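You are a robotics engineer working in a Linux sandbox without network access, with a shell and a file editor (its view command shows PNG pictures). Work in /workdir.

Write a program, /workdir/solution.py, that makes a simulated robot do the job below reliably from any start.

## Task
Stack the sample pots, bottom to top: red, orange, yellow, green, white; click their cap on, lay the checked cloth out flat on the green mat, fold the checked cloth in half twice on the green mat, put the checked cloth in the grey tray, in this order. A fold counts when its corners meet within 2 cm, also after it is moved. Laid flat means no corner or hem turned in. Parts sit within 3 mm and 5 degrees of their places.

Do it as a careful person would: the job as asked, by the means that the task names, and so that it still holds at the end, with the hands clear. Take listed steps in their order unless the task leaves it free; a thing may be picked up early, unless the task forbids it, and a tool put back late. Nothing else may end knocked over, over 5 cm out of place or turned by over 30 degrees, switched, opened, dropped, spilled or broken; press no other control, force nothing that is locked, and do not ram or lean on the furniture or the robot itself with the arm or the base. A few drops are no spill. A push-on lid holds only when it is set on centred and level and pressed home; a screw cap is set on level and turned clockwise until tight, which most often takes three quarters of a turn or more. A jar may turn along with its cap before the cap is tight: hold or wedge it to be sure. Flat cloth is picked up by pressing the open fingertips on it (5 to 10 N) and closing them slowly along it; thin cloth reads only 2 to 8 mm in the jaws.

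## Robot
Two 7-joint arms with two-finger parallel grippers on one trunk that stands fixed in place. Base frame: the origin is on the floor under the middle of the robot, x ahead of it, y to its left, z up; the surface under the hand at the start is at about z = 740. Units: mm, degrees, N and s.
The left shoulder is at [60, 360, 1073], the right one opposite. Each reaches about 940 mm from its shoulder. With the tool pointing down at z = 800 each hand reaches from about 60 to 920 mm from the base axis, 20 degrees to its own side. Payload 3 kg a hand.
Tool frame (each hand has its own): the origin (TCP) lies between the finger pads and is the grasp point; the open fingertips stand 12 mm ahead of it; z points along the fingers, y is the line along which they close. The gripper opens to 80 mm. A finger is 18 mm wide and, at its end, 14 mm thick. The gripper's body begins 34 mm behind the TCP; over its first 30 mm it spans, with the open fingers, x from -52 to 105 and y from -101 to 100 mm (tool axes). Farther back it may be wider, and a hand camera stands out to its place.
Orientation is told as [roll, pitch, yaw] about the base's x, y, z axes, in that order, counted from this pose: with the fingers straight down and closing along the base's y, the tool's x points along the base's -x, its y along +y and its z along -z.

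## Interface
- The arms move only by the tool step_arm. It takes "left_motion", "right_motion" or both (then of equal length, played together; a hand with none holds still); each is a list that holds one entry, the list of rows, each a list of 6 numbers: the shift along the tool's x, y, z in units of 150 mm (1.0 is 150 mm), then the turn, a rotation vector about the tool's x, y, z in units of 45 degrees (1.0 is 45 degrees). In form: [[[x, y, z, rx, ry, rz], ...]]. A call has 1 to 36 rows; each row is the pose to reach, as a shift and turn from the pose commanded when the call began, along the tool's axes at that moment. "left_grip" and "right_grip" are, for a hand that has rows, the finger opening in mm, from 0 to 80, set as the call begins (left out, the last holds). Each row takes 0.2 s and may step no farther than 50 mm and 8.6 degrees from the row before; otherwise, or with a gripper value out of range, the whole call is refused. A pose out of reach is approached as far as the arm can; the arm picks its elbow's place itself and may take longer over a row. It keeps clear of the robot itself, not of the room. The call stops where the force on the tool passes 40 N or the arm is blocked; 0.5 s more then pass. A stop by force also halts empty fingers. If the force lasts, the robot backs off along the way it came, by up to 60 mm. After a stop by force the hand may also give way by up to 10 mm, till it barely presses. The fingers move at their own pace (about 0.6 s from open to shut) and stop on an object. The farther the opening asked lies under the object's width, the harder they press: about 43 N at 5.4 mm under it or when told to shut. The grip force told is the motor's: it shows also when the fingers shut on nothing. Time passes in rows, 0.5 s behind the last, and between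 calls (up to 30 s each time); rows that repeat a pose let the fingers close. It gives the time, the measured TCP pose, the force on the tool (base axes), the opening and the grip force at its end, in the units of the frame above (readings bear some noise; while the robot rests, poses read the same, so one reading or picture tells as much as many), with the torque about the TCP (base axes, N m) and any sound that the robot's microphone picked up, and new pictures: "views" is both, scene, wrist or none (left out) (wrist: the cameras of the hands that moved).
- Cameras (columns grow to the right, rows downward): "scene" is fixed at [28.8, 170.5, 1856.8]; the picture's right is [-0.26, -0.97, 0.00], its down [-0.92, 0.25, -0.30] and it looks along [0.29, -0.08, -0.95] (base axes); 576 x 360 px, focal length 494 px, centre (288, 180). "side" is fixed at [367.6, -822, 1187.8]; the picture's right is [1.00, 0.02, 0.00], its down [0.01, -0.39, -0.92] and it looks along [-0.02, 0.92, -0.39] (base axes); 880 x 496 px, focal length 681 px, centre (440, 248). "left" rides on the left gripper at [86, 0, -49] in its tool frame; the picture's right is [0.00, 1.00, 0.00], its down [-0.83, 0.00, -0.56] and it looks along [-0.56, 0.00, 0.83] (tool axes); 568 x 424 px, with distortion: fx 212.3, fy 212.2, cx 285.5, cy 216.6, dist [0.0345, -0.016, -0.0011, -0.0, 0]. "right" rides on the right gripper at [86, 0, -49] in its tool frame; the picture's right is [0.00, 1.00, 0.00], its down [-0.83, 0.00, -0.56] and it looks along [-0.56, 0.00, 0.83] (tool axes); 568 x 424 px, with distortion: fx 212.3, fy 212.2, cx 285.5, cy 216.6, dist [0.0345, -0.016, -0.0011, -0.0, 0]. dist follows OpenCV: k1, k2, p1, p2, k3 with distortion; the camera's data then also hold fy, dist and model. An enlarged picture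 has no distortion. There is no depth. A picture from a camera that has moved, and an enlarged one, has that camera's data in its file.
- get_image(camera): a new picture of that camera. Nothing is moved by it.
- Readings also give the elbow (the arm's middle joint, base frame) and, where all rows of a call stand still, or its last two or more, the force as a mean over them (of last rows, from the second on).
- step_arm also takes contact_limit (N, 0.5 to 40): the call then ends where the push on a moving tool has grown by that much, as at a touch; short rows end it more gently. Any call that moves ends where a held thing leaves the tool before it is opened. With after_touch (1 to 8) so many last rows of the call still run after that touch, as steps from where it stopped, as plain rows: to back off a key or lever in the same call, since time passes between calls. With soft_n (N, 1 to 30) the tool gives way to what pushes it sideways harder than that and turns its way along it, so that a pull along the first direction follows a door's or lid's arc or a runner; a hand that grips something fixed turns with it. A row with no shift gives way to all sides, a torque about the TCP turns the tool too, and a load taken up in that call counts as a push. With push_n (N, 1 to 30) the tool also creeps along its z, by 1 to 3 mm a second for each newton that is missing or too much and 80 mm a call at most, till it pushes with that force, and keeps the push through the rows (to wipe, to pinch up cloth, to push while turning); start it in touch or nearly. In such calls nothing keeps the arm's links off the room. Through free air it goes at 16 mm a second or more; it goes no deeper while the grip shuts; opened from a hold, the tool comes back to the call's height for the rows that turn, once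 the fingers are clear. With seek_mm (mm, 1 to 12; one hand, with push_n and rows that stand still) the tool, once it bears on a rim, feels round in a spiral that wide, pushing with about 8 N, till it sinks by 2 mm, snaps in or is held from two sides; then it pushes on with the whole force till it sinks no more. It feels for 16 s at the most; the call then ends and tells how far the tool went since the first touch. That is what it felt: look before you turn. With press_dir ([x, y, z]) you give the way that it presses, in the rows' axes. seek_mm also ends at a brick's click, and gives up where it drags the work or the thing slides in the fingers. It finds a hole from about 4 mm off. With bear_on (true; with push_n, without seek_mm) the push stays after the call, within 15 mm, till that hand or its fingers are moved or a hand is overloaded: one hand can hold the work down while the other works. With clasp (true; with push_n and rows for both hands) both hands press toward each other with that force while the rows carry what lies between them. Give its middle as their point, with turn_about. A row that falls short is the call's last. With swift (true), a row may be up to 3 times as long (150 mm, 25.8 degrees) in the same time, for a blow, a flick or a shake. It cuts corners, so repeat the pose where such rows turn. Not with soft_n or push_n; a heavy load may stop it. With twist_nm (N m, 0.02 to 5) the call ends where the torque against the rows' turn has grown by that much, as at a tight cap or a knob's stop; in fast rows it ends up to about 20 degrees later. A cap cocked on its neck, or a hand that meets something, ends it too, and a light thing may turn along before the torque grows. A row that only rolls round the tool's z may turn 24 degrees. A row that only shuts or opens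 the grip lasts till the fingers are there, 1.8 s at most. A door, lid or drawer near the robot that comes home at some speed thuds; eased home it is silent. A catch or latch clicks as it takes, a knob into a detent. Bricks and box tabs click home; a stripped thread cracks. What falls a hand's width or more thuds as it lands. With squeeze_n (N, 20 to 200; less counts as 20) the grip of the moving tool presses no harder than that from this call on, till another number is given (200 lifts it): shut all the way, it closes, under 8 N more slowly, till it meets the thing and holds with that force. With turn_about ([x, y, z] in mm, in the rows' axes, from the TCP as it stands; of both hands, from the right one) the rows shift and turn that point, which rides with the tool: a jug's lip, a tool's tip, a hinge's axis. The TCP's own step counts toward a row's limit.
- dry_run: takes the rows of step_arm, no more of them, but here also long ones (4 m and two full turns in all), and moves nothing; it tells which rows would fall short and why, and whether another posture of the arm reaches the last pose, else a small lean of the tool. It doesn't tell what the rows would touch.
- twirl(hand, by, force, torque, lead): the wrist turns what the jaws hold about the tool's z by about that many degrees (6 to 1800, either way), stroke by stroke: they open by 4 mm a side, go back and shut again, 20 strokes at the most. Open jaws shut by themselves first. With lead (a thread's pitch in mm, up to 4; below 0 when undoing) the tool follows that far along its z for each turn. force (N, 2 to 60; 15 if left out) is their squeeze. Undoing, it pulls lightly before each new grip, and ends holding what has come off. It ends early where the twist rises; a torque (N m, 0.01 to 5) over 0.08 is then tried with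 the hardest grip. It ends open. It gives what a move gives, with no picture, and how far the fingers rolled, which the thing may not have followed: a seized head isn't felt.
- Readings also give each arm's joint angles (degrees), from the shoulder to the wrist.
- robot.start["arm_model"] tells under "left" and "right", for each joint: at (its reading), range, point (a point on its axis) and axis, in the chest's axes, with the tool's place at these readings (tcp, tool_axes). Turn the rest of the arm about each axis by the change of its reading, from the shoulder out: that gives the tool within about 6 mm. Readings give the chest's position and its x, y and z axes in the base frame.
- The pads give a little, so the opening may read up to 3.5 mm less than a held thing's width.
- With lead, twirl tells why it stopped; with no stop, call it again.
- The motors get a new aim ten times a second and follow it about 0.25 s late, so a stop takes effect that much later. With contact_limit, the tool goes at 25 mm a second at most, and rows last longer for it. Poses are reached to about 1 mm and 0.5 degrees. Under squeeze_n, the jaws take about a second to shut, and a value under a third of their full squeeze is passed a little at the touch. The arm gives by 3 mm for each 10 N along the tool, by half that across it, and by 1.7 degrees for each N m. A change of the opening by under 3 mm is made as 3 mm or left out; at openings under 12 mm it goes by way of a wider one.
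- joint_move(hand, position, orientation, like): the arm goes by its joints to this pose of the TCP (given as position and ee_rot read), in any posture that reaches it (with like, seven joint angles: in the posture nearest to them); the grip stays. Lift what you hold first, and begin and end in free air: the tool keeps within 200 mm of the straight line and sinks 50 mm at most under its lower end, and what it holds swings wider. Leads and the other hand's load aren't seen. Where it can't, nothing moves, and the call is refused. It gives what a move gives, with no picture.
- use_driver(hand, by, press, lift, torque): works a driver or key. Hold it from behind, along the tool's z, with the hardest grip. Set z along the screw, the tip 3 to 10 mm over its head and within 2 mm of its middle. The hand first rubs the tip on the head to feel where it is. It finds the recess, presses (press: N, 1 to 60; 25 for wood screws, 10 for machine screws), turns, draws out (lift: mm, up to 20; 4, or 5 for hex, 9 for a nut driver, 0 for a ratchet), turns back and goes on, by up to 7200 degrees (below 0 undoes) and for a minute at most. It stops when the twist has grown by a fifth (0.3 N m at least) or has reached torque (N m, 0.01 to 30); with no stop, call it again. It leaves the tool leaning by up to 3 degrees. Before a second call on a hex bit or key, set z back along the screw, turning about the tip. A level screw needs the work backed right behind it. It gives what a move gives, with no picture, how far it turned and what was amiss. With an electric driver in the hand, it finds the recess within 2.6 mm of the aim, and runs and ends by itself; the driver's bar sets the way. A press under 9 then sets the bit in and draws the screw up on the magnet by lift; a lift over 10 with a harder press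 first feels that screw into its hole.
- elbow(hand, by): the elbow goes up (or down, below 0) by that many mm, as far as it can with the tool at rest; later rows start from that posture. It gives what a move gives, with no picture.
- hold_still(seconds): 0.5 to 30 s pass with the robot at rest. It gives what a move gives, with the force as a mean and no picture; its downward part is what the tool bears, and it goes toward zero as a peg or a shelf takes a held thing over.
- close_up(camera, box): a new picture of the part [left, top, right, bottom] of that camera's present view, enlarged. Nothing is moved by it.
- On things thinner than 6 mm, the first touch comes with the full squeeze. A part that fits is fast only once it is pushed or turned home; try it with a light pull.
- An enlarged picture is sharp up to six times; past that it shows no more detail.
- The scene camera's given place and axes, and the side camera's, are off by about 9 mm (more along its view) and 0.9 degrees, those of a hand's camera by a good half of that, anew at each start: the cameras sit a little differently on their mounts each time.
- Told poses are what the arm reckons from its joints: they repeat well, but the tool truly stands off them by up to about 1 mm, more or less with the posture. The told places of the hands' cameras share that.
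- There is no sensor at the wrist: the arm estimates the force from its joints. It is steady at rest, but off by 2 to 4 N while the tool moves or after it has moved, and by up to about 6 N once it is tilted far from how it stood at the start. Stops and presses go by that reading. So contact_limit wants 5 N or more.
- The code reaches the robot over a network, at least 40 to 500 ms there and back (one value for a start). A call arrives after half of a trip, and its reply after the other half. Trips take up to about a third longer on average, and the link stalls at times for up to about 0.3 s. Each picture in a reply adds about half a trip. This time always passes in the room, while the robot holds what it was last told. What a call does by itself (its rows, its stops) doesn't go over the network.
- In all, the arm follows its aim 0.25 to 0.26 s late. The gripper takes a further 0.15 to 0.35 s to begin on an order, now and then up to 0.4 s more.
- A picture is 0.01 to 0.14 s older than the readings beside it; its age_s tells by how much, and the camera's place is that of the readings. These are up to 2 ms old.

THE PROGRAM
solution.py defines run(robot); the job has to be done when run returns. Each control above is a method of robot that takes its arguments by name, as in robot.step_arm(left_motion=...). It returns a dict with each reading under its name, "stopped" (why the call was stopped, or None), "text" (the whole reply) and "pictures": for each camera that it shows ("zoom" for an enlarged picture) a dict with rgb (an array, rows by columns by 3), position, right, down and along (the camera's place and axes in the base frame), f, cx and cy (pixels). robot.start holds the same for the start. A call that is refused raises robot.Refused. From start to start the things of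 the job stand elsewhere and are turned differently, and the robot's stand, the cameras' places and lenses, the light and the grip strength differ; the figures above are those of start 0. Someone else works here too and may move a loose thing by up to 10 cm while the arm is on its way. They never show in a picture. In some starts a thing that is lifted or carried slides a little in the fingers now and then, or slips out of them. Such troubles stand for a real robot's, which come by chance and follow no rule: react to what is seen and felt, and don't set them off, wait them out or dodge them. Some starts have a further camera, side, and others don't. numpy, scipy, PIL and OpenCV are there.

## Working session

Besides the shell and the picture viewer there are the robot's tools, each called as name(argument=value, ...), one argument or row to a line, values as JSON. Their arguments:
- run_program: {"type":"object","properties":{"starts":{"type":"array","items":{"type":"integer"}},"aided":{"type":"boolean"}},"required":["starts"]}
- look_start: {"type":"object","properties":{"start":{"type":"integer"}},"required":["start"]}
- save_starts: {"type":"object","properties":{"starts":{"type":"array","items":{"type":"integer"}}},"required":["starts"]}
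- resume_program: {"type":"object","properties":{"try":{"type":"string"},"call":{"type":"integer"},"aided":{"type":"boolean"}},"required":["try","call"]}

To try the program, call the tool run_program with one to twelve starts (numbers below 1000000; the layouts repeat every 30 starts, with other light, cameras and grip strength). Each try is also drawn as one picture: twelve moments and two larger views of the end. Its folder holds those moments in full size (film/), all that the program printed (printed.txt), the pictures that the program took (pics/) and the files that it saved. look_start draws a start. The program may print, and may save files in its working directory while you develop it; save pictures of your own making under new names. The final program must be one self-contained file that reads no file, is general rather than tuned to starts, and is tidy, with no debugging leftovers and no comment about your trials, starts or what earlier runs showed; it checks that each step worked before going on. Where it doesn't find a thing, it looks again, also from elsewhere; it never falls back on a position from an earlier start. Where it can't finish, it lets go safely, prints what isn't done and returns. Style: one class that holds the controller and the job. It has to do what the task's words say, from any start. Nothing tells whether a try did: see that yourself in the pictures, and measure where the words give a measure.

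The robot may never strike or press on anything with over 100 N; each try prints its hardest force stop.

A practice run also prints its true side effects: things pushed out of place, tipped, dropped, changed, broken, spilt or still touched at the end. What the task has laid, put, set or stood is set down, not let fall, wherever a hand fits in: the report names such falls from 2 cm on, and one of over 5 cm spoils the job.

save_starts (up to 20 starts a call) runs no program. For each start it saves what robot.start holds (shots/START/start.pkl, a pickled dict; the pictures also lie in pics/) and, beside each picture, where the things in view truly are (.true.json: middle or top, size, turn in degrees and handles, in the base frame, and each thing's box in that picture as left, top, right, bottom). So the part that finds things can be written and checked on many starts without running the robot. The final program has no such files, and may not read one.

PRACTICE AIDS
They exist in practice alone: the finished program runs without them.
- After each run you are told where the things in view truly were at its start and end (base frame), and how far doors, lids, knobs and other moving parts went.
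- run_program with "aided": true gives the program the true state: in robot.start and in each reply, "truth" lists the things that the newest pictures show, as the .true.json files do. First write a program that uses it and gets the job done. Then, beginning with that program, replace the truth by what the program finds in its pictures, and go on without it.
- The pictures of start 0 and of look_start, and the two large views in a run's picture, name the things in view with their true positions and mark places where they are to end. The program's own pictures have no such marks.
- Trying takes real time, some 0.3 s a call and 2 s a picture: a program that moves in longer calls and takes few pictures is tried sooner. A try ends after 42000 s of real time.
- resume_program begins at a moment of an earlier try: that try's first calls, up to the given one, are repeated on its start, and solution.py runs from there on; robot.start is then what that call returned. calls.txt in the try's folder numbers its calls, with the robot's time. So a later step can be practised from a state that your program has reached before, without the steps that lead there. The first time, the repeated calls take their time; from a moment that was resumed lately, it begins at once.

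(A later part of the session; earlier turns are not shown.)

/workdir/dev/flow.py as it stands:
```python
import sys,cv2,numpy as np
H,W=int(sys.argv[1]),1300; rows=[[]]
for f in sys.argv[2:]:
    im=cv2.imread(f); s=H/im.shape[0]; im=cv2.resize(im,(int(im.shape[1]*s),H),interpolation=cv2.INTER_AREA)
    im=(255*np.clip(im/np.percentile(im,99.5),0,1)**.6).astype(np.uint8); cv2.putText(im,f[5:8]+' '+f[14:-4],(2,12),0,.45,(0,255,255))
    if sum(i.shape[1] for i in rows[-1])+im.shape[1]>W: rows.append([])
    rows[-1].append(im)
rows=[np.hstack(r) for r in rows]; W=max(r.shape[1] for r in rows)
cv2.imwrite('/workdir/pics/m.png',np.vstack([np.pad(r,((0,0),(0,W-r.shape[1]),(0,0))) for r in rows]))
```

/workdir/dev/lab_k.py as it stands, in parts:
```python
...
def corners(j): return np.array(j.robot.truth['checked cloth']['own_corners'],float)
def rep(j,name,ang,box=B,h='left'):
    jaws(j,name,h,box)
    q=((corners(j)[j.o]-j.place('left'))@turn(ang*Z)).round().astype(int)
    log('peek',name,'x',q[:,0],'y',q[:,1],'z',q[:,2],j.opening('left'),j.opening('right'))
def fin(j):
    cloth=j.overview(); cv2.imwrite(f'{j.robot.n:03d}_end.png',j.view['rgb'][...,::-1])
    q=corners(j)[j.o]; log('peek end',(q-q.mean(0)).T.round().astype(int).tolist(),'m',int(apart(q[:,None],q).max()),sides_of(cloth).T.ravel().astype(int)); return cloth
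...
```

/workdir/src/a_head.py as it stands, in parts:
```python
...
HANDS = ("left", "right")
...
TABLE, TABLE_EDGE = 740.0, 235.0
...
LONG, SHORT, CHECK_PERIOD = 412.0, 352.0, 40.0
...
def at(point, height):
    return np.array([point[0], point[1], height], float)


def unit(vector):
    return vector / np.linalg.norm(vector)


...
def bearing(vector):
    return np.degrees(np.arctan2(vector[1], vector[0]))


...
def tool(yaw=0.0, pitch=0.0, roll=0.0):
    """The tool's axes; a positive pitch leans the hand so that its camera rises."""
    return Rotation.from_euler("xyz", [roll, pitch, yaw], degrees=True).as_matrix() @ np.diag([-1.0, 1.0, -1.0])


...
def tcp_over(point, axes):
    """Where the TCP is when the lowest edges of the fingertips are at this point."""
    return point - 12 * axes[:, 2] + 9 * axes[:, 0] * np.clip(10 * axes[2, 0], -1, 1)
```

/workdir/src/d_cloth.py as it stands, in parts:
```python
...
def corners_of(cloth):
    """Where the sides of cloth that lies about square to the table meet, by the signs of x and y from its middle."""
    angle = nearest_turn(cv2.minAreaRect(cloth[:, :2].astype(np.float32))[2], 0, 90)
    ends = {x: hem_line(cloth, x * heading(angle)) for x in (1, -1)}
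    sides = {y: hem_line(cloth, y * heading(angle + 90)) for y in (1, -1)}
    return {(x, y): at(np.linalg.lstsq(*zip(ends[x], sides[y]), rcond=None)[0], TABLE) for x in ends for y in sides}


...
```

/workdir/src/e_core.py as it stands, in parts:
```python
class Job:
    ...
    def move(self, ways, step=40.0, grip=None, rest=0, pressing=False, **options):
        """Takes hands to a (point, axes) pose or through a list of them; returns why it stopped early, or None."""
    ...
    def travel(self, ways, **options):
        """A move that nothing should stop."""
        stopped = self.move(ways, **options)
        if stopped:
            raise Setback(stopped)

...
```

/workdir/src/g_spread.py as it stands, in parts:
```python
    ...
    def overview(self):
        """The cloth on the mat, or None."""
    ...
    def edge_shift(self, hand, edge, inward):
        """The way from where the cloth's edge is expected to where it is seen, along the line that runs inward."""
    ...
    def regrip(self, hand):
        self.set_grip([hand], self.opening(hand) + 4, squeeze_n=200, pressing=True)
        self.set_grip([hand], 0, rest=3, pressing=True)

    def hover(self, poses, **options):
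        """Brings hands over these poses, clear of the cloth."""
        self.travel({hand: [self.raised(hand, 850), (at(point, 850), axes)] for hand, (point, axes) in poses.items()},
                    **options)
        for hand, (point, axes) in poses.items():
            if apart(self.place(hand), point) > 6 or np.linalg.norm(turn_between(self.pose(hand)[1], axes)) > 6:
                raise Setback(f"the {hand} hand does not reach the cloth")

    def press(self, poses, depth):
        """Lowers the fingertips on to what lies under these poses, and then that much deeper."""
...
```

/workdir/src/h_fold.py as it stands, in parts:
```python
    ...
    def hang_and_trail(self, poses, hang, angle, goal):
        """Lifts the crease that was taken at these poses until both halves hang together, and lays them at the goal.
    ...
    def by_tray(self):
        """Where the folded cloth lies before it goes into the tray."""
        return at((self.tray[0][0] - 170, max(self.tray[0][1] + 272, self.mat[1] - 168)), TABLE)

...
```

```bash
cd /workdir; cat src/g_spread.py
```

```text
    # Handling the cloth

    def see_cloth(self, hand, middle):
        """The cloth round this middle, or None; the close view that it is found in is kept."""
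        self.view = self.picture(hand)
        cloth = find_cloth(self.view, middle)
        if cloth is None:
            return None
        pixels = project(self.view, cloth[::20])[0]
        box = np.clip([pixels.min(0) - 12, pixels.max(0) + 12], 0, self.view["rgb"].shape[1::-1])
        self.view = self.picture(hand, [int(edge) for edge in box.ravel()])
        return find_cloth(self.view, middle)

    def overview(self):
        """The cloth on the mat, or None."""
        for station in ([62, 0, 390], [120, -150, 390]):
            self.travel({"left": [self.raised("left", 880), (self.mat + station, tool(0, 24))]})
            self.untwist("left")
            cloth = self.see_cloth("left", self.mat)
            if cloth is not None:
                self.corners = clean_corners(self.view, cloth)
                return cloth
        return None

    def edge_shift(self, hand, edge, inward):
        """The way from where the cloth's edge is expected to where it is seen, along the line that runs inward."""
        line = at(edge, TABLE + 3) + np.arange(30, -40, -0.5)[:, None] * inward
        rgb = colours_at(self.picture(hand), line[:, None] + np.arange(-6, 7)[:, None] * np.cross(inward, Z))[0]
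        bare = cloth_coloured(rgb).mean(1) < 0.5
        if bare[0] or not bare.any():
            raise Setback("the cloth's edge is not where it was")
        return at(line[bare.argmax()] - edge, 0)

    def holds_cloth(self, hand):
        return 0.6 < self.opening(hand) < 25 and self.state[hand + "_gripper_force"] > 2

    def grips_weakly(self, hand):
        return self.state[hand + "_gripper_force"] < 12

    def regrip(self, hand):
        self.set_grip([hand], self.opening(hand) + 4, squeeze_n=200, pressing=True)
        self.set_grip([hand], 0, rest=3, pressing=True)

    def hover(self, poses, **options):
        """Brings hands over these poses, clear of the cloth."""
        self.travel({hand: [self.raised(hand, 850), (at(point, 850), axes)] for hand, (point, axes) in poses.items()},
                    **options)
        for hand, (point, axes) in poses.items():
            if apart(self.place(hand), point) > 6 or np.linalg.norm(turn_between(self.pose(hand)[1], axes)) > 6:
                raise Setback(f"the {hand} hand does not reach the cloth")

    def press(self, poses, depth):
        """Lowers the fingertips on to what lies under these poses, and then that much deeper."""
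        self.travel({hand: (point + 14 * Z, axes) for hand, (point, axes) in poses.items()}, step=25)
        pressed = {}
        for hand, (point, axes) in poses.items():
            self.move({hand: (point - 7 * Z, axes)}, step=1.5, contact_limit=5, pressing=True)
            pressed[hand] = at(point, self.place(hand)[2] - depth * max(1, apart(point, SHOULDER[hand]) / 570)), axes
        self.move(pressed, step=1.5, pressing=True)
        return pressed

    def gather(self, poses, width, creep=0.0):
        """Presses the open fingertips on the cloth and closes them slowly, easing off if they catch on the mat.

        The poses are (point, axes, inward); for each mm that the jaws close, the hands creep that far inward.
        """
        pressed, relief = self.press({hand: pose[:2] for hand, pose in poses.items()}, 3), 0
        for opening in [*np.linspace(width, 13, int(width / 5) - 1)[1:], 0]:
            ways = {hand: (point + (width - max(opening, 6)) * creep * poses[hand][2] + relief * Z, axes)
                    for hand, (point, axes) in pressed.items()}
            if "limit" in (self.move(ways, grip=opening, pressing=True) or ""):
                relief += 3

    def straddle(self, edges, hold, bite, roll):
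        """Hovers over (point, inward) edges; returns the poses with one finger on the mat and one a bite inside."""
        poses = {}
        for hand, (edge, inward) in edges.items():
            axes, skew = jaws_along(hand, edge, inward, hold)
            across = turn(skew * Z) @ inward
            axes = pointed(axes, across, roll)
            inner = at(edge, TABLE) + bite * unit(inward + across)
            if outside(inner - across * (bite + GAP + 14), *self.tray) < 10:
                raise Setback("there is no room for a finger beside the tray")
            poses[hand] = tcp_over(inner - across * (bite + GAP) / 2, axes), axes, across
        self.hover({hand: pose[:2] for hand, pose in poses.items()}, grip=bite + GAP, squeeze_n=200)
        return {hand: (point + self.edge_shift(hand, *edges[hand]), *rest) for hand, (point, *rest) in poses.items()}

    def pinch(self, edges, hold, bite=BITE, roll=1.5, creep=0.5):
        """Pinches up the cloth at (point, inward) edges."""
        for bite in bite + np.array([0, 4, 8]):
            self.gather(self.straddle(edges, hold, bite, roll), bite + GAP, creep)
            self.set_grip(edges, 0, squeeze_n=20, pressing=True)
            for hand in filter(self.grips_weakly, edges):
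                self.regrip(hand)
            edges = {hand: edge for hand, edge in edges.items() if not self.holds_cloth(hand)}
            if not edges:
                return
        raise Setback("the cloth could not be pinched up")

    def carry(self, ways, **options):
        """A move of hands that hold the cloth."""
        self.travel(ways, grip=0, **options)
        if not all(self.holds_cloth(hand) for hand in ways):
            raise Setback("the cloth slipped out of a hand")

    def let_go(self, *hands):
        self.set_grip(hands, 40)
        self.move({hand: self.raised(hand, 880) for hand in hands}, grip=40)

    def unroll(self, goals, flap):
        """Sets the held flaps of this length down and strokes them out to their (point, outward) goals."""
        axes = {hand: jaws_along(hand, *goal, LAYING)[0] for hand, goal in goals.items()}

        def through(*stations):
            return {hand: [(tcp_over(point + (along - flap) * outward + height * Z, axes[hand]), axes[hand])
                           for along, height in stations] for hand, (point, outward) in goals.items()}

        self.carry(through((0, 5)), step=12)
        self.set_grip(goals, 15)
        self.move(through((10, 5), (16, 9), (flap + 7, 9), (flap + 7, PAT)), step=5, grip=15, rest=2)
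        self.move(through((flap + 7, 17)))
        self.let_go(*goals)

    def put_down(self):
        """Trails whatever a hand still holds down on to the mat, and lets go."""
        holding = [hand for hand in HANDS if self.holds_cloth(hand) and self.place(hand)[2] > TABLE + 25]
        if holding:
            for hand in HANDS:
                if hand not in holding:
                    self.let_go(hand)
                    self.move({hand: self.berth(hand)})
            axes = {hand: tool() for hand in HANDS}
            ways = self.abreast(260 if len(holding) > 1 else 180, axes, [(390, 300, 0), (560, 45, 0)])
            for _ in range(3):
                if not self.move({hand: [self.raised(hand, 950), *ways[hand]] for hand in holding}, step=30):
                    break
            self.misses += map(self.place, holding)
        self.let_go(*HANDS)

    def smooth(self, point, outward, height):
        """Strokes a corner or hem outward with the shut fingertips, and pats down the crease that a pinch has left."""
        out = point - SHOULDER["left"]
        axes = tool(nearest_turn(bearing(outward), bearing(out), 90), np.interp(apart(out, 0 * X), [320, 420], [20, 0]))
        start, end = (tcp_over(point - reach * outward, axes) for reach in (60, 16))
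        self.hover({"left": (start, axes)}, grip=0)
        self.travel({"left": (start + 16 * Z, axes)}, step=25)
        self.travel({"left": [(spot, axes) for spot in (start + height * Z, end + height * Z, end + PAT * Z)]}, step=6, rest=2)
        self.travel({"left": self.raised("left", 850)})

    def uncurl(self, tip, outward):
        """Bends back a corner that curls up from a pinch, by gathering it into a low ridge and spreading that again."""
        axes = jaws_along("left", tip, outward, {"left": (0, 0)})[0]

        def pose(inset, height):
            return tcp_over(tip - inset * outward + height * Z, axes), axes

        self.hover({"left": pose(100, 0)}, grip=32, squeeze_n=200)
        self.travel({"left": pose(100, 16)}, step=25)
        self.travel({"left": [pose(95, 6), pose(24, 6), pose(24, PAT)]}, step=7)
        self.move({"left": pose(24, -5)}, step=0.7, contact_limit=5, pressing=True)
        height = self.place("left")[2] - pose(24, 0)[0][2] - np.interp(apart(tip, SHOULDER["left"]), [270, 400], [0.3, 1.5])
        for opening in (26, 20, 13, 32):
            self.move({"left": pose(40 - opening / 2, height)}, grip=opening, pressing=True)
        self.travel({"left": self.raised("left", 850)})

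    def slide(self, start, axes, end, end_axes):
        """Bears lightly on the cloth with the left hand's fingertips, and takes it along over the mat."""
        poses = {"left": (tcp_over(start, axes), axes)}
        self.hover(poses, grip=76)
        height = self.press(poses, 0.7)["left"][0][2]
        self.travel({"left": (at(tcp_over(end, end_axes), height), end_axes)}, step=10, pressing=True)

    def drag(self, cloth, goal):
        """Slides the cloth until it lies square, with its middle at the goal."""
        middle, angle = lie_of(cloth)
        spin, ahead = turn(-angle * Z), 0.2 * sides_of(cloth).min() * unit(goal - middle)
        self.slide(middle + ahead, spin.T @ tool(0, 8), goal + spin @ ahead, tool(0, 8))

    # Spreading the cloth

    @property
    def lane(self):
        """The y of the line along the mat that suits the reach of both arms and leaves room beside the tray."""
        return np.clip(270, max(self.mat[1] - 62, self.tray[0][1] + TRAY[1] / 2 + LONG / 2 + 52), self.mat[1] + 50)

    def best_corner(self, hand, holder=None):
        """The best of the corners last seen, if possible the one at a long hem's length from the hand that holds on."""
        def rated(corner):
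            point, inward, score = corner
            axes, skew = jaws_along(hand, point, inward, CASTING)
            wrist, reach = point - WRIST * axes[:, 2], apart(point, SHOULDER[hand])
            excesses = [0, 310 - reach, (420 - reach) / 7, apart(wrist, SHOULDER[hand]) - 770, abs(skew) / 3,
                        outside(point, self.mat + 30 * X, 0, MAT + [100, -20])]
            if holder:
                excesses.append(240 - apart(point, self.place(holder)))
            if holder == "left":
                arm = self.place("left") - SHOULDER["left"]
                excesses.append(170 + (wrist - SHOULDER["left"]) @ unit(np.cross(Z, arm)))
            return point, inward, score - max(excesses) / 60 - 0.3 * sum(apart(point, miss) < 40 for miss in self.misses)

        def worth(corner):
            point, inward, score = corner
            if not holder:
                return score + point @ heading(110) / 1000
            off_hem = abs(nearest_turn(bearing(self.place(holder) - point) - bearing(inward), 0, 360)) - 45
            return min(score, 0.55 + score / 10) - abs(apart(point, self.place(holder)) - LONG + 30) / 800 - abs(off_hem) / 150

        return max(map(rated, self.corners), key=worth)

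    def pinch_corner(self, hand, corner):
        self.misses.append(corner[0])
        self.pinch({hand: corner[:2]}, CASTING, creep=0)
        self.misses = []

    def cast(self, yaw, length):
        """Lifts the cloth, which hangs down this far from the left hand, and casts it out over the mat."""
        tip, way = self.mat + [-105, -235, 0], heading(53)
        start, *swing = [(tip + length * (along * way + height * Z) + 50 * Z, tool(yaw)) for along, height in CAST]
        self.park("right")
        self.carry({"left": [self.raised("left", 900), (at(start[0], 1295), start[1]), start]}, rest=4)
        self.carry({"left": swing}, step=SWIFT, rest=1)

    def take_second_corner(self):
        """Casts the cloth from the corner in the left hand until another lies open for the right hand."""
        length = np.hypot(LONG, SHORT)
        for yaw, enough in ((20, 0.62), (80, 0.55), (-30, 0.45), (50, 0.0)):
            self.cast(yaw, length)
            self.travel({"right": (self.mat + [20, -230, 290], tool(0, 15))})
            cloth = self.see_cloth("right", self.mat)
            if cloth is None:
                length = SHORT
                continue
            self.corners = clean_corners(self.view, cloth)
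            corner = self.best_corner("right", "left")
            if corner[2] > enough:
                return self.pinch_corner("right", corner)
            if length < SHORT - 20:
                break
            length = np.clip(apart(cloth, self.place("left")).max() + 40, SHORT - 50, np.hypot(LONG, SHORT))
        self.misses = [self.place("left")]
        self.let_go("left")
        raise Setback("no second corner came to lie open")

    def abreast(self, span, axes, stations):
        """Ways for both hands, this far apart across the mat, through (x, height, lean of the fingers) stations.

        An arm is slow when it is stretched out, so the right hand leans over where the lane is far to the left.
        """
        axes = {**axes, "right": pointed(axes["right"], Y, np.degrees(max(0, self.lane - 275) / WRIST))}
        return {hand: [(np.array([x, self.lane + SIDE[hand] * span / 2, TABLE + height]), pointed(axes[hand], X, lean))
                       for x, height, lean in stations] for hand in HANDS}

    def stretch(self, widest, axes):
        """Lifts the cloth that both hands hold and draws it taut; returns how far apart they then are."""
        span = np.clip(apart(*map(self.place, HANDS)), 290, min(widest, 460)) - 20
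        self.carry(self.abreast(span, axes, [(540, 210, 0), (420, 440, 0)]), step=35)
        self.move(self.abreast(widest, axes, [(420, 440, 0)]), step=3, contact_limit=6)
        return apart(*map(self.place, HANDS))

    def fling(self, span, axes, hang, hem):
        """Flings the cloth away from the robot, and draws it back over the mat to near the x of the hem."""
        top = hang + 45
        start, *swing, end = [(hem + along, height, lean) for along, height, lean in (
            (100, top, 0), (190, top, 7), (280, top, 14), (370, top, 20), (280, top - 50, 15), (120, 50, 0), (45, 32, 0))]
        self.carry(self.abreast(span, axes, [start]), rest=3)
        self.carry(self.abreast(span, axes, swing), step=SWIFT, rest=1)
        self.carry(self.abreast(span, axes, [end]), step=20)

    def change_corners(self):
        """Gives the free left hand a corner, so that if possible a long hem is between the hands."""
        corner = self.best_corner("left", "right")
        if self.span > WIDEST - 10 and apart(corner[0], self.place("right")) < SHORT - 15:
            dropped = min(self.corners, key=lambda other: apart(other[0], self.misses[0]))
            self.let_go("right")
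            self.pinch({"left": dropped[:2], "right": corner[:2]}, CASTING, creep=0)
        else:
            self.pinch_corner("left", corner)

    def fling_by_corners(self):
        """Flings the cloth open from two corners; the right hand keeps its hold."""
        if self.holds_cloth("right") and self.flings < 4:
            self.change_corners()
        else:
            self.let_go("right")
            self.park("right")
            self.pinch_corner("left", self.best_corner("left"))
            self.take_second_corner()
            self.flings = 0
        axes = {"left": tool(90, 15), "right": pointed(tool(), Y, 15)}
        self.span = self.stretch(WIDEST, axes)
        hang = np.interp(self.span, [SHORT - 10, SHORT + 10, LONG + 10, LONG + 50], [LONG, SHORT, SHORT, 290])
        self.fling(self.span - 25, axes, hang, 290)
        self.misses = [self.place("left")]
        self.let_go("left")
        self.flings += 2 if LONG - 8 < self.span < WIDEST - 3 else 1

    def lay_by_hem(self, corners, hem=305):
        """Takes the far corners, flings the cloth out so that it turns over, and lays them down on the near side."""
        self.pinch(corners, LAYING)
        axes = {"left": tool(48, 15), "right": tool(130)}
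        span = self.stretch(LONG - 2 ** 0.5 * BITE, axes)
        self.fling(span - 8, axes, SHORT, hem)
        reach = span / 2 + (BITE - 3) / 2 ** 0.5
        self.unroll({hand: (at((hem, self.lane + side * reach), TABLE), unit(side * Y - X)) for hand, side in SIDE.items()},
                    BITE - 3)
        self.park("right")
        self.smoothings, cloth = 0, self.overview()
        if cloth is not None and lies_across(cloth):
            for side in (1, -1):
                self.uncurl(*near_tip(cloth, side))

    def spread(self, cloth):
        """Does the next thing that this cloth needs to come to lie flat."""
        corners, share = far_long_hem(self.corners), len(cloth) / (LONG * SHORT)
        if measures(cloth, *SPREAD) and not self.holds_cloth("right"):
            dents = [dent for dent in dents_of(cloth)[:4] if dent[0] >= 7.5]
            if self.smoothings < 2 and dents and dents[0][0] < 30:
                self.smoothings += 1
                for _, point, outward in dents:
                    self.smooth(point, outward, 9 - 2 * self.smoothings)
                return
            corners, self.lays = far_tips(cloth), 0
        elif corners is None and share > 0.72 and lies_across(cloth):
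            corners = far_tips(cloth)
        if corners is None or share < 0.6 or self.lays == 4:
            self.lays = 0
            return self.fling_by_corners()
        self.lays += 1
        self.let_go("right")
        tip = corners["right"][0]
        if outside(tip, *self.tray) < 36 or apart(tip, SHOULDER["right"]) > 795:
            self.park("right")
            self.drag(cloth, lie_of(cloth)[0] + at((635, self.lane - LONG / 2 + 10), tip[2]) - tip)
        else:
            self.lay_by_hem(corners)

    def shake_out(self, cloth):
        """Lifts badly folded cloth by its top layer alone, near a free corner, so that it falls open."""
        corner, sides = corner_frame(cloth, 1 if self.folds == 1 else -1, 1)
        self.folds = 0
        self.take_crease({"left": (tcp_over(corner + 70 * sides.sum(0), tool()), tool())}, 50)
        self.cast(20, LONG)
        self.let_go("left")
```

```bash
cd /workdir; cat dev/v.sh dev/mk.sh; echo ----; cat dev/lab_k.py; echo ----; cat dev/r_var.py; echo; ls dev; cat dev/x.sh
```

```text
# usage: v.sh labfile statedir 'python line'
cd /workdir; (cat dev/$1.py; sh dev/hd.sh runs/$2; echo "    $3") | sh dev/mk.sh
# usage: sh dev/mk.sh <<EOF  (run function on stdin)
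cd /workdir; cat src/[a-y]_*.py dev/dbg.py - > solution.py; python3 -m py_compile solution.py && rm -rf __pycache__
----
peek=lambda *a:0
B=(165,200,405,380)
def corners(j): return np.array(j.robot.truth['checked cloth']['own_corners'],float)
def rep(j,name,ang,box=B,h='left'):
    jaws(j,name,h,box)
    q=((corners(j)[j.o]-j.place('left'))@turn(ang*Z)).round().astype(int)
    log('peek',name,'x',q[:,0],'y',q[:,1],'z',q[:,2],j.opening('left'),j.opening('right'))
def fin(j):
    cloth=j.overview(); cv2.imwrite(f'{j.robot.n:03d}_end.png',j.view['rgb'][...,::-1])
    q=corners(j)[j.o]; log('peek end',(q-q.mean(0)).T.round().astype(int).tolist(),'m',int(apart(q[:,None],q).max()),sides_of(cloth).T.ravel().astype(int)); return cloth
def hyb(j,WL=76,seed=20,h=4.5,li=16,look=True):
    j.folds=1; cloth=j.overview(); a=corners(j)
    j.o=sorted(np.argsort(-a[:,0])[:2],key=lambda k:-a[k,2])+sorted(np.argsort(a[:,0])[:2],key=lambda k:a[k,2])
    cs = corners_of(cloth)
    free, joined = ((cs[1, y] + cs[-1, y]) / 2 for y in (1, -1))
    across, angle = unit(free - joined), bearing(free - joined) - 90
    grips = {"left": (free - li * across, tool(angle - 90, -12)), "right": (joined + 11 * across, tool(angle + 90, -7))}
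    poses = {hand: (tcp_over(*grip), grip[1]) for hand, grip in grips.items()}
    j.hover(poses,left_grip=WL,right_grip=52,squeeze_n=200); P=j.press(poses,3); rep(j,'press',angle)
    for d in np.linspace(0,seed,5)[1:]: j.move(P,left_grip=WL-d,right_grip=52-d,pressing=True)
    rep(j,'seed',angle); jaws(j,'r','right',B)
    P['left']=poses['left'][0]+(h+2)*Z,poses['left'][1]; j.move(P,pressing=True)
    for l,r in zip(np.linspace(WL-seed,30,5)[1:],np.linspace(52-seed,13,5)[1:]): j.move(P,left_grip=l,right_grip=r,pressing=True)
    rep(j,'o30',angle)
    j.move(P,left_grip=18,right_grip=0,pressing=True); j.move({k:(p+6.5*Z,a) for k,(p,a) in poses.items()}); j.regrip('right'); jaws(j,'r','right',B)
    j.set_grip(['left'],0,rest=3); rep(j,'shut',angle)
    j.hang_and_trail(poses,SHORT/2-20,angle,at((490,max(j.by_tray[1],150)),TABLE)); return fin(j)
def hy2(j,WL=46,WR=52,stop=14,li=16,lp=-12):
    j.folds=1; cloth=j.overview(); a=corners(j)
    j.o=sorted(np.argsort(-a[:,0])[:2],key=lambda k:-a[k,2])+sorted(np.argsort(a[:,0])[:2],key=lambda k:a[k,2])
    cs = corners_of(cloth)
    free, joined = ((cs[1, y] + cs[-1, y]) / 2 for y in (1, -1))
    across, angle = unit(free - joined), bearing(free - joined) - 90
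    grips = {"left": (free - li * across, tool(angle - 90, lp)), "right": (joined + 11 * across, tool(angle + 90, -7))}
    poses = {hand: (tcp_over(*grip), grip[1]) for hand, grip in grips.items()}
    j.hover(poses,left_grip=WL,right_grip=WR,squeeze_n=200); P=j.press(poses,3); rep(j,'press',angle)
    for k,(l,r) in enumerate(zip(np.linspace(WL,stop,9)[1:],np.linspace(WR,13,9)[1:])):
        j.move(P,left_grip=l,right_grip=r,pressing=True)
        if k in (3,7): rep(j,f'o{l:.0f}',angle)
    P['left']=poses['left'][0]+6*Z,poses['left'][1]; j.move(P,pressing=True)
    j.move(P,grip=0,pressing=True,rest=2); j.move({k:(p+6.5*Z,a) for k,(p,a) in poses.items()}); j.regrip('right'); jaws(j,'r','right',B)
    rep(j,'shut',angle)
    j.hang_and_trail(poses,SHORT/2-20,angle,at((490,max(j.by_tray[1],150)+30),TABLE)); return fin(j)
----
def run(robot):
    global LIMIT; LIMIT=1250
    Job(Spy(robot)).run()

L
ap.py
base0.py
bc.py
big.py
cc.py
cl0.py
cs.py
cu.py
cz.py
dbg.py
dn.py
ev.py
ev.sh
f1.py
f2.py
f3.py
f4.py
f5.py
fd.py
fg.py
fl.py
flow.py
g2.py
gg.py
h0.txt
h61.txt
h62.txt
h77.txt
h8.txt
hd.sh
j2.py
jw.py
l.sh
lab_0.py
lab_e.py
lab_f.py
lab_g.py
lab_h.py
lab_i.py
lab_j.py
lab_k.py
lab_n.py
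last.sh
ld.py
lg.sh
mk.sh
mont.py
o2.py
o3.py
op.py
p1.py
ph.py
pin.py
pt.py
put.py
pv.py
r_all.py
r_cloth.py
r_h.py
r_p.py
r_pots.py
r_q.py
r_spread.py
r_t.py
r_two.py
r_var.py
res.py
rows.py
sh.py
sp.py
sub.py
t1.py
t2.py
t3.py
t4.py
t5.py
t6.py
t7.py
t8.py
t9.py
tops.py
trial.py
tv.py
v.sh
v0.py
w.sh
which.py
x.sh
z.py
cd /workdir; sh dev/w.sh; d=$(ls -d runs/* | tail -1); python3 dev/flow.py ${1:-200} $d/[0-9]*.png
```

```bash
cd /workdir; cat dev/f1.py; python3 dev/f1.py runs/121_* | head -40; cat dev/dbg.py; cat dev/hd.sh dev/w.sh
```

```text
import sys,re,numpy as np
np.set_printoptions(linewidth=200)
C=lambda m:np.array(eval(re.search(r'\[\[.*\]\]',m).group(0)),float)
V=lambda s:np.array([float(v) for v in s.split()])
I=lambda a:np.round(a).astype(int)
print('order: far-left near-left (top half), far-right near-right (bottom half); end = top minus bottom (along, across) far; near')
for d in sys.argv[1:]:
    L=open(d+'/log.txt').read().split('\n')
    for i,l in enumerate(L):
        if l.startswith('DO fold_first'):
            a=C(next(m for m in L[i::-1] if m.startswith('cloth'))); c=a-a.mean(0)
            o=[np.argmax(c[:,0]*x+c[:,1]*y) for x,y in ((1,1),(-1,1),(1,-1),(-1,-1))]; a=a[o]
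            print(d[5:8],d[-3:],'shear',I(np.linalg.norm((a[0]-a[3])[:2])-np.linalg.norm((a[1]-a[2])[:2])),'z',I(a[:,2]-740),end=' '); P=None
            for m in L[i:]:
                g=re.search(r' l\[([^\]]*)\] \[([^\]]*)\]',m)
                if g:
                    p=V(g.group(1))
                    if P is None and m.split()[2].startswith('gather'):
                        P=p; t=np.radians(V(g.group(2))[2]); R=np.array([[np.cos(t),-np.sin(t)],[np.sin(t),np.cos(t)]])
                        print('L',abs(I((a[:,:2]-P[:2])@R)[:,1]),end=' ')
                if m.startswith('jaws'): print(m[5:],end=' ')
                if m.startswith('peek pinched'): print(I(abs((C(m)[o,:2]-a[:,:2])@R)[:,1]),end=' ')
                if m.startswith('cloth'):
                    b=C(m)[o]; u=(b[2]-b[3])[:2]; u/=np.linalg.norm(u); R=np.array([[-u[1],u[0]],[u[0],u[1]]]); print('end',*I((b[:2]-b[2:])[:,:2]@R),end=''); break
            print()
order: far-left near-left (top half), far-right near-right (bottom half); end = top minus bottom (along, across) far; near
121 195 shear -4 z [1 1 2 2] L [204 200 207 207] 2.4 2.4 [33 11 16 18] end [-27   2] [-2  7]
121 195 shear 6 z [5 4 8 1] L [205 202 206 208] 2.7 2.7 [28 27 22 48] 
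121 196 shear -3 z [13  8  1  1] L [197 201 206 204] 2.3 2.3 [18 17 18 16] end [-10  -2] [-10   3]
121 197 shear 14 z [1 2 1 1] L [204 202 202 201] 2.4 2.4 [27 26 22 23] end [-7 20] [ 7 19]
121 197 shear 9 z [1 5 2 1] L [207 203 204 203] 2.4 2.2 [20 16 19 18] 
121 199 shear 8 z [11  3  1  1] L [205 206 197 202] 2.3 2.6 [20 20 14 27] end [0 7] [ 8 10]
121 199 shear -10 z [2 1 4 5] L [204 204 205 202] 2.6 2.3 [32 30 33 18] end [ -1 -19] [-13 -15]
121 210 shear 19 z [ 1 17  9  1] L [205 202 202 204] 2.6 2.4 [28 17 41 36] end [ 1 10] [ 1 26]
121 211 shear 11 z [11  4  6  1] L [202 194 204 204] 2.4 2.7 [17 33 16 26] end [-6 -1] [-13   9]
121 213 shear -10 z [5 1 2 5] L [202 203 205 203] 2.4 2.4 [21 17 18 20] end [-6 -9] [ 1 -6]
121 214 shear -13 z [1 6 1 1] L [209 207 208 200] 2.2 2.2 [22 18 17 19] end [-3 -8] [ 4 -6]
121 215 shear -11 z [1 3 7 5] L [206 201 203 202] 2.6 2.6 [35 12 17 18] end [-3 -7] [ 1 -4]
121 215 shear 5 z [8 5 1 1] L [203 199 204 203] 2.6 2.4 [26 14 24 18] 
121 217 shear 7 z [ 1  8 10  6] L [204 204 201 203] 2.2 2.5 [34 16 19 35] end [-15  16] [ 2 24]
121 218 shear -8 z [10  4  1 14] L [205 199 208 202] 2.3 2.3 [20 17 18 18] end [-8 -7] [-9 -3]
121 218 shear -16 z [11  1  3  5] L [204 207 202 198] 2.3 2.3 [19 21 17 14] end [ -8 -14] [ 0 -7]
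121 221 shear 23 z [ 3  2 13  1] L [209 199 198 201] 2.4 2.4 [23 17 17 16] end [ 3 -1] [-10   8]
121 221 shear 15 z [ 3 19  5  1] L [205 200 201 202] 2.4 2.4 [17 20 18 16] 

# ---- development only
import builtins, pickle, time, re, traceback, sys
np.set_printoptions(precision=1,suppress=True,linewidth=200)
def log(*a):
    with open('log.txt','a') as f: builtins.print(*a,file=f)
class Spy:
    def __init__(s,r):
        s.r=r; s.start=r.start; s.Refused=r.Refused; s.truth={}; s.n=0; s.t=0; s.note(r.start)
    def note(s,o):
        for t in o.get('truth') or []: s.truth[t['name']+('_top' if 'top' in t else '')]=t
    def cloth(s):
        t=s.truth.get('checked cloth')
        if not t: return ''
        c=np.array(t['own_corners']); d=sorted(int(np.linalg.norm(c[i]-c[k])) for i in range(4) for k in range(i))
        return f"{c.astype(int).tolist()} {t['lies_open']} top{t['top_z']:.0f} d{d}"
    def __getattr__(s,name):
        def f(**k):
            o=getattr(s.r,name)(**k); s.n+=1; s.note(o)
            fr=sys._getframe(1); names=[]
            while fr and len(names)<2:
                if fr.f_code.co_name not in('move','travel','set_grip','<dictcomp>','<listcomp>','w'): names.append(fr.f_code.co_name)
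                fr=fr.f_back
            if 'left_position' in o and name!='dry_run':
                s.t=o['time_s']
                hs=[h for h in HANDS if h+'_motion' in k or k.get('hand')==h]
                ex=[l for l in o['text'].split('\n') if not l.startswith(('left_','right_','time_s','chest','left joints','right joints'))]
                ex=re.sub(r'the force on the tool changed by as much.*|; the commanded pose is now the measured one|\(the readings are from after the stop\)|approached as far as the arm can|stops so far[^N]*N','',' '.join(ex))
                log(f"#{s.n} {o['time_s']} {'<'.join(names)}",*[f"{h[0]}{np.array(o[h+'_position'])} {np.array(o[h+'_ee_rot'])} F{o[h+'_force'][2]} o{o[h+"_opening"]} g{o[h+"_gripper_force"]:.0f} j3={o[h+'_joint angles'][2]:.0f}" for h in hs],ex)
            return o
        return f
def keep(job,name,obj):
    pickle.dump((obj,dict(job.robot.truth),job.mat,{h:job.pose(h) for h in HANDS}),open(f'{job.robot.n:03d}_{name}.pkl','wb'))
_picture=Job.picture
def picture(self,hand,box=None):
    p=_picture(self,hand,box); self.first=getattr(self,"first",None) or p; keep(self,sys._getframe(1).f_code.co_name,p); return p
Job.picture=picture
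def shot(j,name,p,half,cam='side'):
    pic=j.robot.start['pictures'].get(cam) if 'pictures' in j.robot.start else None
    if pic is None:
        try: pic=list(j.robot.get_image(camera=cam)['pictures'].values())[0]; j.robot.start.setdefault('pictures',{})[cam]=pic
        except Exception: return
    (u,v),_=project(pic,p); r=half*pic['f']/((p-pic['position'])@np.array(pic['along'])); hh,ww=pic['rgb'].shape[:2]
    o=j.robot.close_up(camera=cam,box=[int(max(0,u-r)),int(max(0,v-r)),int(min(ww,u+r)),int(min(hh,v+r))])
    cv2.imwrite(f'{j.robot.n:03d}_{name}.png',list(o['pictures'].values())[0]['rgb'][...,::-1]); log('shot',name,j.robot.cloth())
def jaws(j,name,h,box=(225,190,345,290)):
    o=j.robot.close_up(camera=h,box=list(box)); cv2.imwrite(f'{j.robot.n:03d}_{name}.png',o['pictures']['zoom']['rgb'][...,::-1])
def peek(j,name):
    if j.robot.truth:
        h=min(HANDS,key=lambda h:j.place(h)[2]); o=j.robot.get_image(camera=h); cv2.imwrite(f'{j.robot.n:03d}_{name}.png',o['pictures'][h]['rgb'][...,::-1]); log('peek',name,j.place(h).astype(int),j.robot.cloth())

def spy_on(name,before=None,after=None):
    f=getattr(Job,name)
    def w(self,*a,**k):
        if before: before(self,*a,**k)
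        r=f(self,*a,**k)
        if after: after(self,r,*a,**k)
        return r
    setattr(Job,name,w)
def tell(j,cloth,tag='cloth'):
    if cloth is None: log(tag,0,'none',j.robot.cloth())
    else: log(tag, round(len(cloth)/LONG/SHORT,3), sides_of(cloth).T.ravel().astype(int), round(len(cloth)/sides_of(cloth).mean(0).prod(),3), [int(d[0]) for d in dents_of(cloth)[:3]], j.robot.cloth())
for n in 'take_second_corner shake_out fling_by_corners smooth drag fold_first fold_second put_in_tray take_from_tray fold_cloth'.split():
    spy_on(n,lambda j,*a,n=n,**k:log('DO',n))
spy_on('lay_by_hem',lambda j,hem:log('DO','lay' if far_long_hem(j.corners) else 'tips'))
spy_on('see_cloth',after=lambda j,r,*a:tell(j,r))
spy_on('cloth_in_tray',after=lambda j,r:tell(j,r,'intray'))
spy_on('stretch',after=lambda j,r,*a:log('span',r))
spy_on('edge_shift',after=lambda j,r,h,e,i:log('edge',h,round(r@i,1)))
spy_on('lower_part',after=lambda j,r,*a:log('short',round(r,1)))
spy_on('sight',after=lambda j,r,n,top,a,**k:log('sight',n,r[0]-top,round(r[1],1)))
spy_on('click_cap',after=lambda j,r,*a:log('click',r))
spy_on('check_tray',after=lambda j,r:log('DONE' if r else 'REDO',j.robot.t))
spy_on('get_bearings',after=lambda j,r:log('STATE',f"j.mat=np.array({j.mat.round(2).tolist()}); j.mount={{h:np.array(v) for h,v in { {h:v.round(3).tolist() for h,v in j.mount.items()} }.items()}}"))
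spy_on('locate_tray',after=lambda j,r:log('STATE',f"j.tray=(np.array({j.tray[0].round(1).tolist()}),{j.tray[1]},TRAY)"))
LIMIT=1e9
def overdue(j):
    if j.robot.t>LIMIT: raise GiveUp('practice time is over')
spy_on('tend_cloth',overdue)
Setback.__init__=lambda s,m:(log('SETBACK',m),Exception.__init__(s,m))[1]
GiveUp.__init__=lambda s,m:(log('GIVEUP',m),Exception.__init__(s,m))[1]
spy_on('overview',after=lambda j,r:r is not None and j.folds==2 and j.holds_cloth('right') and log('trail',apart(r,j.place('right')).max().round(1),j.place('right')))
_cs=check_shift
def check_shift(p,r,about=0):
    o=_cs(p,r,about)
    if sys._getframe(1).f_code.co_name in ('catch_ridge','fold_first'): log('drawn',o)
    return o
_sf=shortfall
def shortfall(*a):
    o=_sf(*a); log('shortfall',round(o,1)); return o
spy_on('pinch',lambda j,e,h,*a,**k:h is CASTING and len(e)==2 and log('DO','swap'))
spy_on('hang_and_trail',lambda j,*a:(log('jaws',j.opening('left'),j.opening('right')),peek(j,'pinched')))
spy_on('carry',after=lambda j,r,*a,**k:k.get('step')==25 and peek(j,'hang'))
def vary(**choices):
    def pick(j,*a):
        rng=np.random.default_rng(int(j.robot.t*10))
        for k,v in choices.items(): globals()[k]=v[rng.integers(len(v))]; log('jaws',k,globals()[k])
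    return pick

spy_on('catch_ridge',lambda j,*a:jaws(j,'r','right',(165,200,405,380)),lambda j,*a:jaws(j,'l','left',(165,200,405,380)))
spy_on('uncurl',lambda j,t,o:log('DO','u',t))
# usage: hd.sh run_dir : the first lines of run() for resuming it
echo 'def run(robot):'; echo '    j=Job(Spy(robot))'; grep STATE $1/log.txt | head -2 | sed 's/STATE/   /'
cd /workdir; d=$(ls -d runs/* | tail -1); echo $d; grep -E "^drawn|^intray|^DO|peek|jaws|SETB|reach|block|limit|^short" $d/log.txt | cut -c1-170
```

```bash
cd /workdir; python3 - <<'E'
s=open('dev/lab_k.py').read()
s=s[:s.index('def hyb')]
s+='''
def setup(j):
    j.folds=1; cloth=j.overview(); a=corners(j)
    j.o=sorted(np.argsort(-a[:,0])[:2],key=lambda k:-a[k,2])+sorted(np.argsort(a[:,0])[:2],key=lambda k:a[k,2])
    cs = corners_of(cloth)
    free, joined = ((cs[1, y] + cs[-1, y]) / 2 for y in (1, -1))
    return free,joined,unit(free - joined), bearing(free - joined) - 90
def low(j,WL=50,WR=52,li=3,lp=-12,peel=12,pi=12,pd=0.7,finish=True):
    free,joined,across,angle=setup(j)
    A=tool(angle-90,lp)
    j.hover({'left':(tcp_over(free,A),A)},grip=WL,squeeze_n=200)
    free=free+j.edge_shift('left',free,-across)
    if peel:
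        p=j.press({'left':(tcp_over(free-pi*across,A),A)},pd)['left'][0]; rep(j,'press',angle)
        j.travel({'left':(p-peel*across,A)},step=3,pressing=True)
        j.travel({'left':[(p-peel*across+15*Z,A),(tcp_over(free-li*across+14*Z,A),A)]},step=8); rep(j,'peeled',angle)
    grips = {"left": (free - li * across, A), "right": (joined + 11 * across, tool(angle + 90, -7))}
    poses = {hand: (tcp_over(*grip), grip[1]) for hand, grip in grips.items()}
    j.hover({'right':poses['right']},grip=WR,squeeze_n=200); P=j.press(poses,3); rep(j,'press',angle)
    for k,(l,r) in enumerate(zip(np.linspace(WL,13,9)[1:],np.linspace(WR,13,9)[1:])):
        j.move(P,left_grip=l,right_grip=r,pressing=True)
        if k in (3,7): rep(j,f'o{l:.0f}',angle)
    j.move(P,grip=0,pressing=True,rest=2); j.move({k:(p+6*Z,a) for k,(p,a) in poses.items()})
    for h in HANDS: j.regrip(h)
    rep(j,'shut',angle)
    if finish: j.hang_and_trail(poses,SHORT/2-20,angle,at((490,max(j.by_tray[1],150)),TABLE)); return fin(j)
'''
open('dev/lab_k.py','w').write(s)
E
sh dev/v.sh lab_k 081_start158 'low(j)'; ls runs | tail -3; ls runs/123* | head -3; head -3 runs/123*/calls.txt
```

```text
121_start221
122_start158
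123_start158
002_see_cloth.pkl
003_see_cloth.pkl
009_press.png
1 2.8 s step_arm
2 3.0 s get_image
3 5.5 s step_arm
```

resume_program(
  try="081_start158",
  call=160,
  aided=true,
)

```text
start 158: the program ran to its end; ended at 401 s after 46 calls; force stops 0; side effects: none; picture: runs/124_start158/film.png
truly, at the start (base frame, mm): red sample pot middle [397.0, 17.0, 760.0], turned -23.0 degrees; orange sample pot middle [322.0, -185.0, 760.0], turned -80.0 degrees; yellow sample pot middle [404.0, -174.0, 760.0], turned 61.0 degrees; green sample pot middle [391.0, -77.0, 760.0], turned -114.0 degrees; white sample pot middle [302.0, 39.0, 760.0], turned -103.0 degrees; black pot cap middle [299.0, -55.0, 748.0], turned -153.0 degrees; checked cloth middle [486.0, 278.0, 764.0], its own corners [[459.0, 250.0, 741.0], [525.0, 181.0, 741.0], [432.0, 258.0, 772.0], [423.0, 429.0, 741.0]], 17% lying open; green mat top [498.0, 345.0, 740.0], turned -90.0 degrees; grey tray top [573.0, -95.0, 744.0], turned -90.0 degrees; grey tray middle [573.0, -95.0, 755.0], turned -90.0 degrees
truly, at the end (base frame, mm): red sample pot middle [398.0, 15.0, 760.0], turned -24.0 degrees; orange sample pot middle [322.0, -185.0, 760.0], turned -80.0 degrees; yellow sample pot middle [404.0, -174.0, 760.0], turned 61.0 degrees; green sample pot middle [391.0, -77.0, 760.0], turned -114.0 degrees; white sample pot middle [302.0, 33.0, 760.0], turned -100.0 degrees; black pot cap middle [299.0, -55.0, 748.0], turned -153.0 degrees; checked cloth middle [397.0, 145.0, 748.0], its own corners [[265.0, 181.0, 748.0], [268.0, 148.0, 750.0], [333.0, 265.0, 741.0], [339.0, 266.0, 752.0]], 30% lying open; green mat top [498.0, 345.0, 740.0], turned -90.0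 degrees; grey tray top [573.0, -95.0, 744.0], turned -90.0 degrees; grey tray middle [573.0, -95.0, 755.0], turned -90.0 degrees
```

```bash
cd /workdir; sh dev/x.sh 230
```

```text
runs/124_start158
peek press x [ 175  176 -175 -170] y [ 6  9 11  8] z [ -5 -16 -13  -6] 50.3 40.1
peek peeled x [ 175  175 -175 -170] y [-5 -2  1 -2] z [-14 -26 -23 -16] 50.3 40.1
peek press x [ 174  174 -176 -170] y [-5 -2  1 -2] z [ -3 -15 -12  -5] 50.3 52.2
peek o32 x [ 165  166 -166 -162] y [-3  0  2 -2] z [ -4 -15 -12  -5] 29.8 32.5
peek o13 x [ 156  157 -156 -152] y [-3  0  0 -4] z [ -4 -14 -12  -4] 11.4 11.4
peek shut x [ 155  157 -158 -153] y [-3  1  1 -3] z [ -8 -19 -16  -9] 2.0 3.4
jaws 2.0 3.4
peek end [[32, -33, -36, 38], [50, -67, -34, 51], [-7, 2, 0, 4]] m 137 [337 360 318 144]
```

View /workdir/pics/m.png

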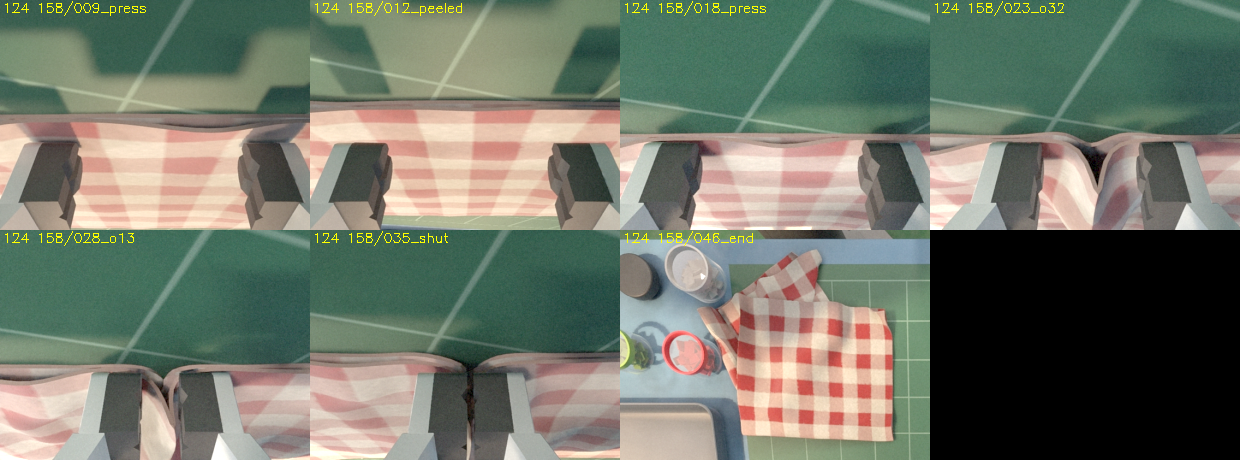

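```bash
cd /workdir; grep '^#' runs/124_start158/log.txt | sed -n '4,32p' | cut -c1-210
```

```text
#7 325.3 press<low l[463.6 326.8 757.1] [ -0.2 -11.8 -69.7] F0.6 o50.3 g0 j3=18 stopped in row 11 (left hand): 
#8 326.2 press<low l[464.2 326.9 756.8] [  0.  -12.3 -69.3] F2.0 o50.3 g0 j3=20 
#10 328.3 low<run l[468.1 316.1 756.7] [  0.  -12.2 -69.3] F3.7 o50.3 g0 j3=19 
#11 330.0 low<run l[461.1 335.2 766.6] [  0.  -12.3 -69.3] F-1.4 o50.3 g0 j3=18 
#13 334.2 hover<low r[527.  160.8 849.8] [ -0.1  -6.9 110.6] F1.4 o52.2 g0 j3=45 
#14 336.5 press<low l[461.1 335.  766.6] [ -0.1 -12.3 -69.3] F-1.3 o50.3 g0 j3=18 r[527.2 159.8 766.3] [ -0.2  -7.  110.4] F1.1 o52.2 g0 j3=39 
#15 339.1 press<low l[461.3 335.8 756.3] [  0.  -12.3 -69.3] F0.8 o50.3 g0 j3=20 stopped in row 10 (left hand): 
#16 341.9 press<low r[527.1 159.9 754.2] [ -0.2  -7.  110.4] F2.3 o52.2 g0 j3=38 stopped in row 10 (right hand): 
#17 343.2 press<low l[461.9 335.8 755.8] [  0.  -12.3 -69.2] F4.3 o50.3 g0 j3=20 r[527.5 160.7 753.7] [ -0.2  -7.  110.4] F9.3 o52.2 g0 j3=38 
#19 345.3 low<run l[462.1 335.9 755.6] [  0.1 -11.7 -69.3] F8.0 o45.4 g0 j3=19 r[527.2 160.9 753.7] [ -0.1  -7.  110.3] F8.9 o47.3 g0 j3=38 
#20 347.1 low<run l[461.8 335.3 755.6] [  0.2 -11.9 -69.4] F8.5 o40.5 g0 j3=20 r[527.4 161.3 753.8] [ -0.2  -7.  110.3] F8.6 o42.3 g0 j3=38 
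#21 349.0 low<run l[462.4 335.4 755.6] [  0.1 -11.9 -69.6] F8.4 o34.5 g0 j3=19 r[527.2 161.2 753.8] [ -0.2  -7.  110.3] F8.3 o37.2 g0 j3=38 
#22 350.9 low<run l[462.  335.1 755.6] [  0.1 -11.9 -69.4] F9.2 o29.8 g1 j3=19 r[526.9 161.2 753.8] [ -0.2  -7.  110.3] F8.8 o32.5 g0 j3=38 
#24 353.6 low<run l[461.5 335.1 755.8] [  0.2 -11.8 -69.7] F6.7 o24.8 g0 j3=20 r[527.4 161.3 753.8] [ -0.3  -7.  110.7] F8.5 o27.5 g0 j3=38 
#25 355.3 low<run l[462.2 335.2 755.5] [  0.2 -11.8 -69.4] F5.8 o22.1 g0 j3=19 r[527.4 161.5 753.8] [ -0.2  -6.9 110.7] F9.1 o23.0 g0 j3=38 
#26 357.6 low<run l[462.2 335.2 755.5] [ -0.1 -11.9 -69.5] F4.7 o17.2 g0 j3=19 r[527.3 161.6 753.7] [ -0.1  -6.9 110.6] F8.7 o15.8 g2 j3=38 
#27 359.4 low<run l[461.5 334.9 755.5] [  0.2 -11.8 -69.7] F10.2 o11.4 g1 j3=20 r[527.1 161.5 753.8] [ -0.4  -6.9 110.6] F8.4 o11.4 g0 j3=38 
#29 365.8 low<run l[461.8 334.9 755.6] [  0.1 -11.9 -69.7] F5.4 o2.7 g7 j3=19 r[527.  161.6 753.8] [ -0.2  -7.3 110.5] F8.5 o3.2 g37 j3=38 
#30 367.4 low<run l[461.4 335.1 759.7] [  0.  -11.9 -69.6] F-0.8 o2.6 g7 j3=19 r[526.6 160.6 759.1] [ -0.1  -7.3 110.5] F2.0 o3.2 g37 j3=39 
#31 369.0 regrip<low l[461.4 335.1 759.7] [  0.  -11.9 -69.6] F-0.9 o6.8 g0 j3=19 
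#32 370.9 regrip<low l[461.4 335.1 759.7] [  0.  -11.9 -69.6] F-0.8 o2.0 g37 j3=19 
#33 372.3 regrip<low r[526.3 161.1 759.2] [ -0.2  -7.  110.5] F0.8 o7.0 g2 j3=38 
#34 374.5 regrip<low r[526.3 161.1 759.3] [ -0.2  -7.  110.5] F0.9 o3.4 g34 j3=38 
#36 377.3 carry<hang_and_trail l[461.  335.3 938.9] [ -0.1 -11.9 -69.6] F-2.5 o2.0 g37 j3=8 r[526.2 160.8 939.5] [ -0.1  -7.  110.4] F0.3 o3.4 g35 j3=50 
#37 381.8 carry<hang_and_trail l[209.6 269.2 854.4] [-45.5  -8.6 -81.5] F-1.0 o2.0 g37 j3=11 r[209.3  82.8 853.9] [45.2 -4.8 84.9] F2.0 o3.4 g35 j3=64 
#38 386.8 carry<hang_and_trail l[490.1 269.2 773.1] [-27.4 -10.6 -84.4] F-1.3 o2.0 g37 j3=7 r[489.5  83.6 773.9] [27.1 -6.2 86.9] F1.5 o3.4 g34 j3=41 
#39 388.1 hang_and_trail<low l[489.9 269.1 773. ] [-27.4 -10.6 -84.4] F-1.6 o21.9 g0 j3=7 r[489.7  83.1 773.6] [27.1 -6.2 86.8] F1.1 o22.4 g0 j3=41 
#40 390.4 hang_and_trail<low l[514.7 269.3 798.6] [-27.4 -10.6 -84.4] F-0.2 o21.9 g0 j3=7 r[514.1  83.3 798.6] [27.1 -6.2 86.8] F-1.1 o22.4 g0 j3=42 
#41 391.7 let_go<hang_and_trail l[514.9 269.5 798.1] [-27.4 -10.6 -84.4] F-0.6 o40.0 g0 j3=7 r[514.6  83.5 798.6] [27.1 -6.2 86.8] F-0.8 o40.5 g0 j3=42 
```

```bash
cd /workdir; python3 dev/flow.py 460 runs/124_start158/023_o32.png runs/124_start158/028_o13.png
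```

```text
(no output)
```

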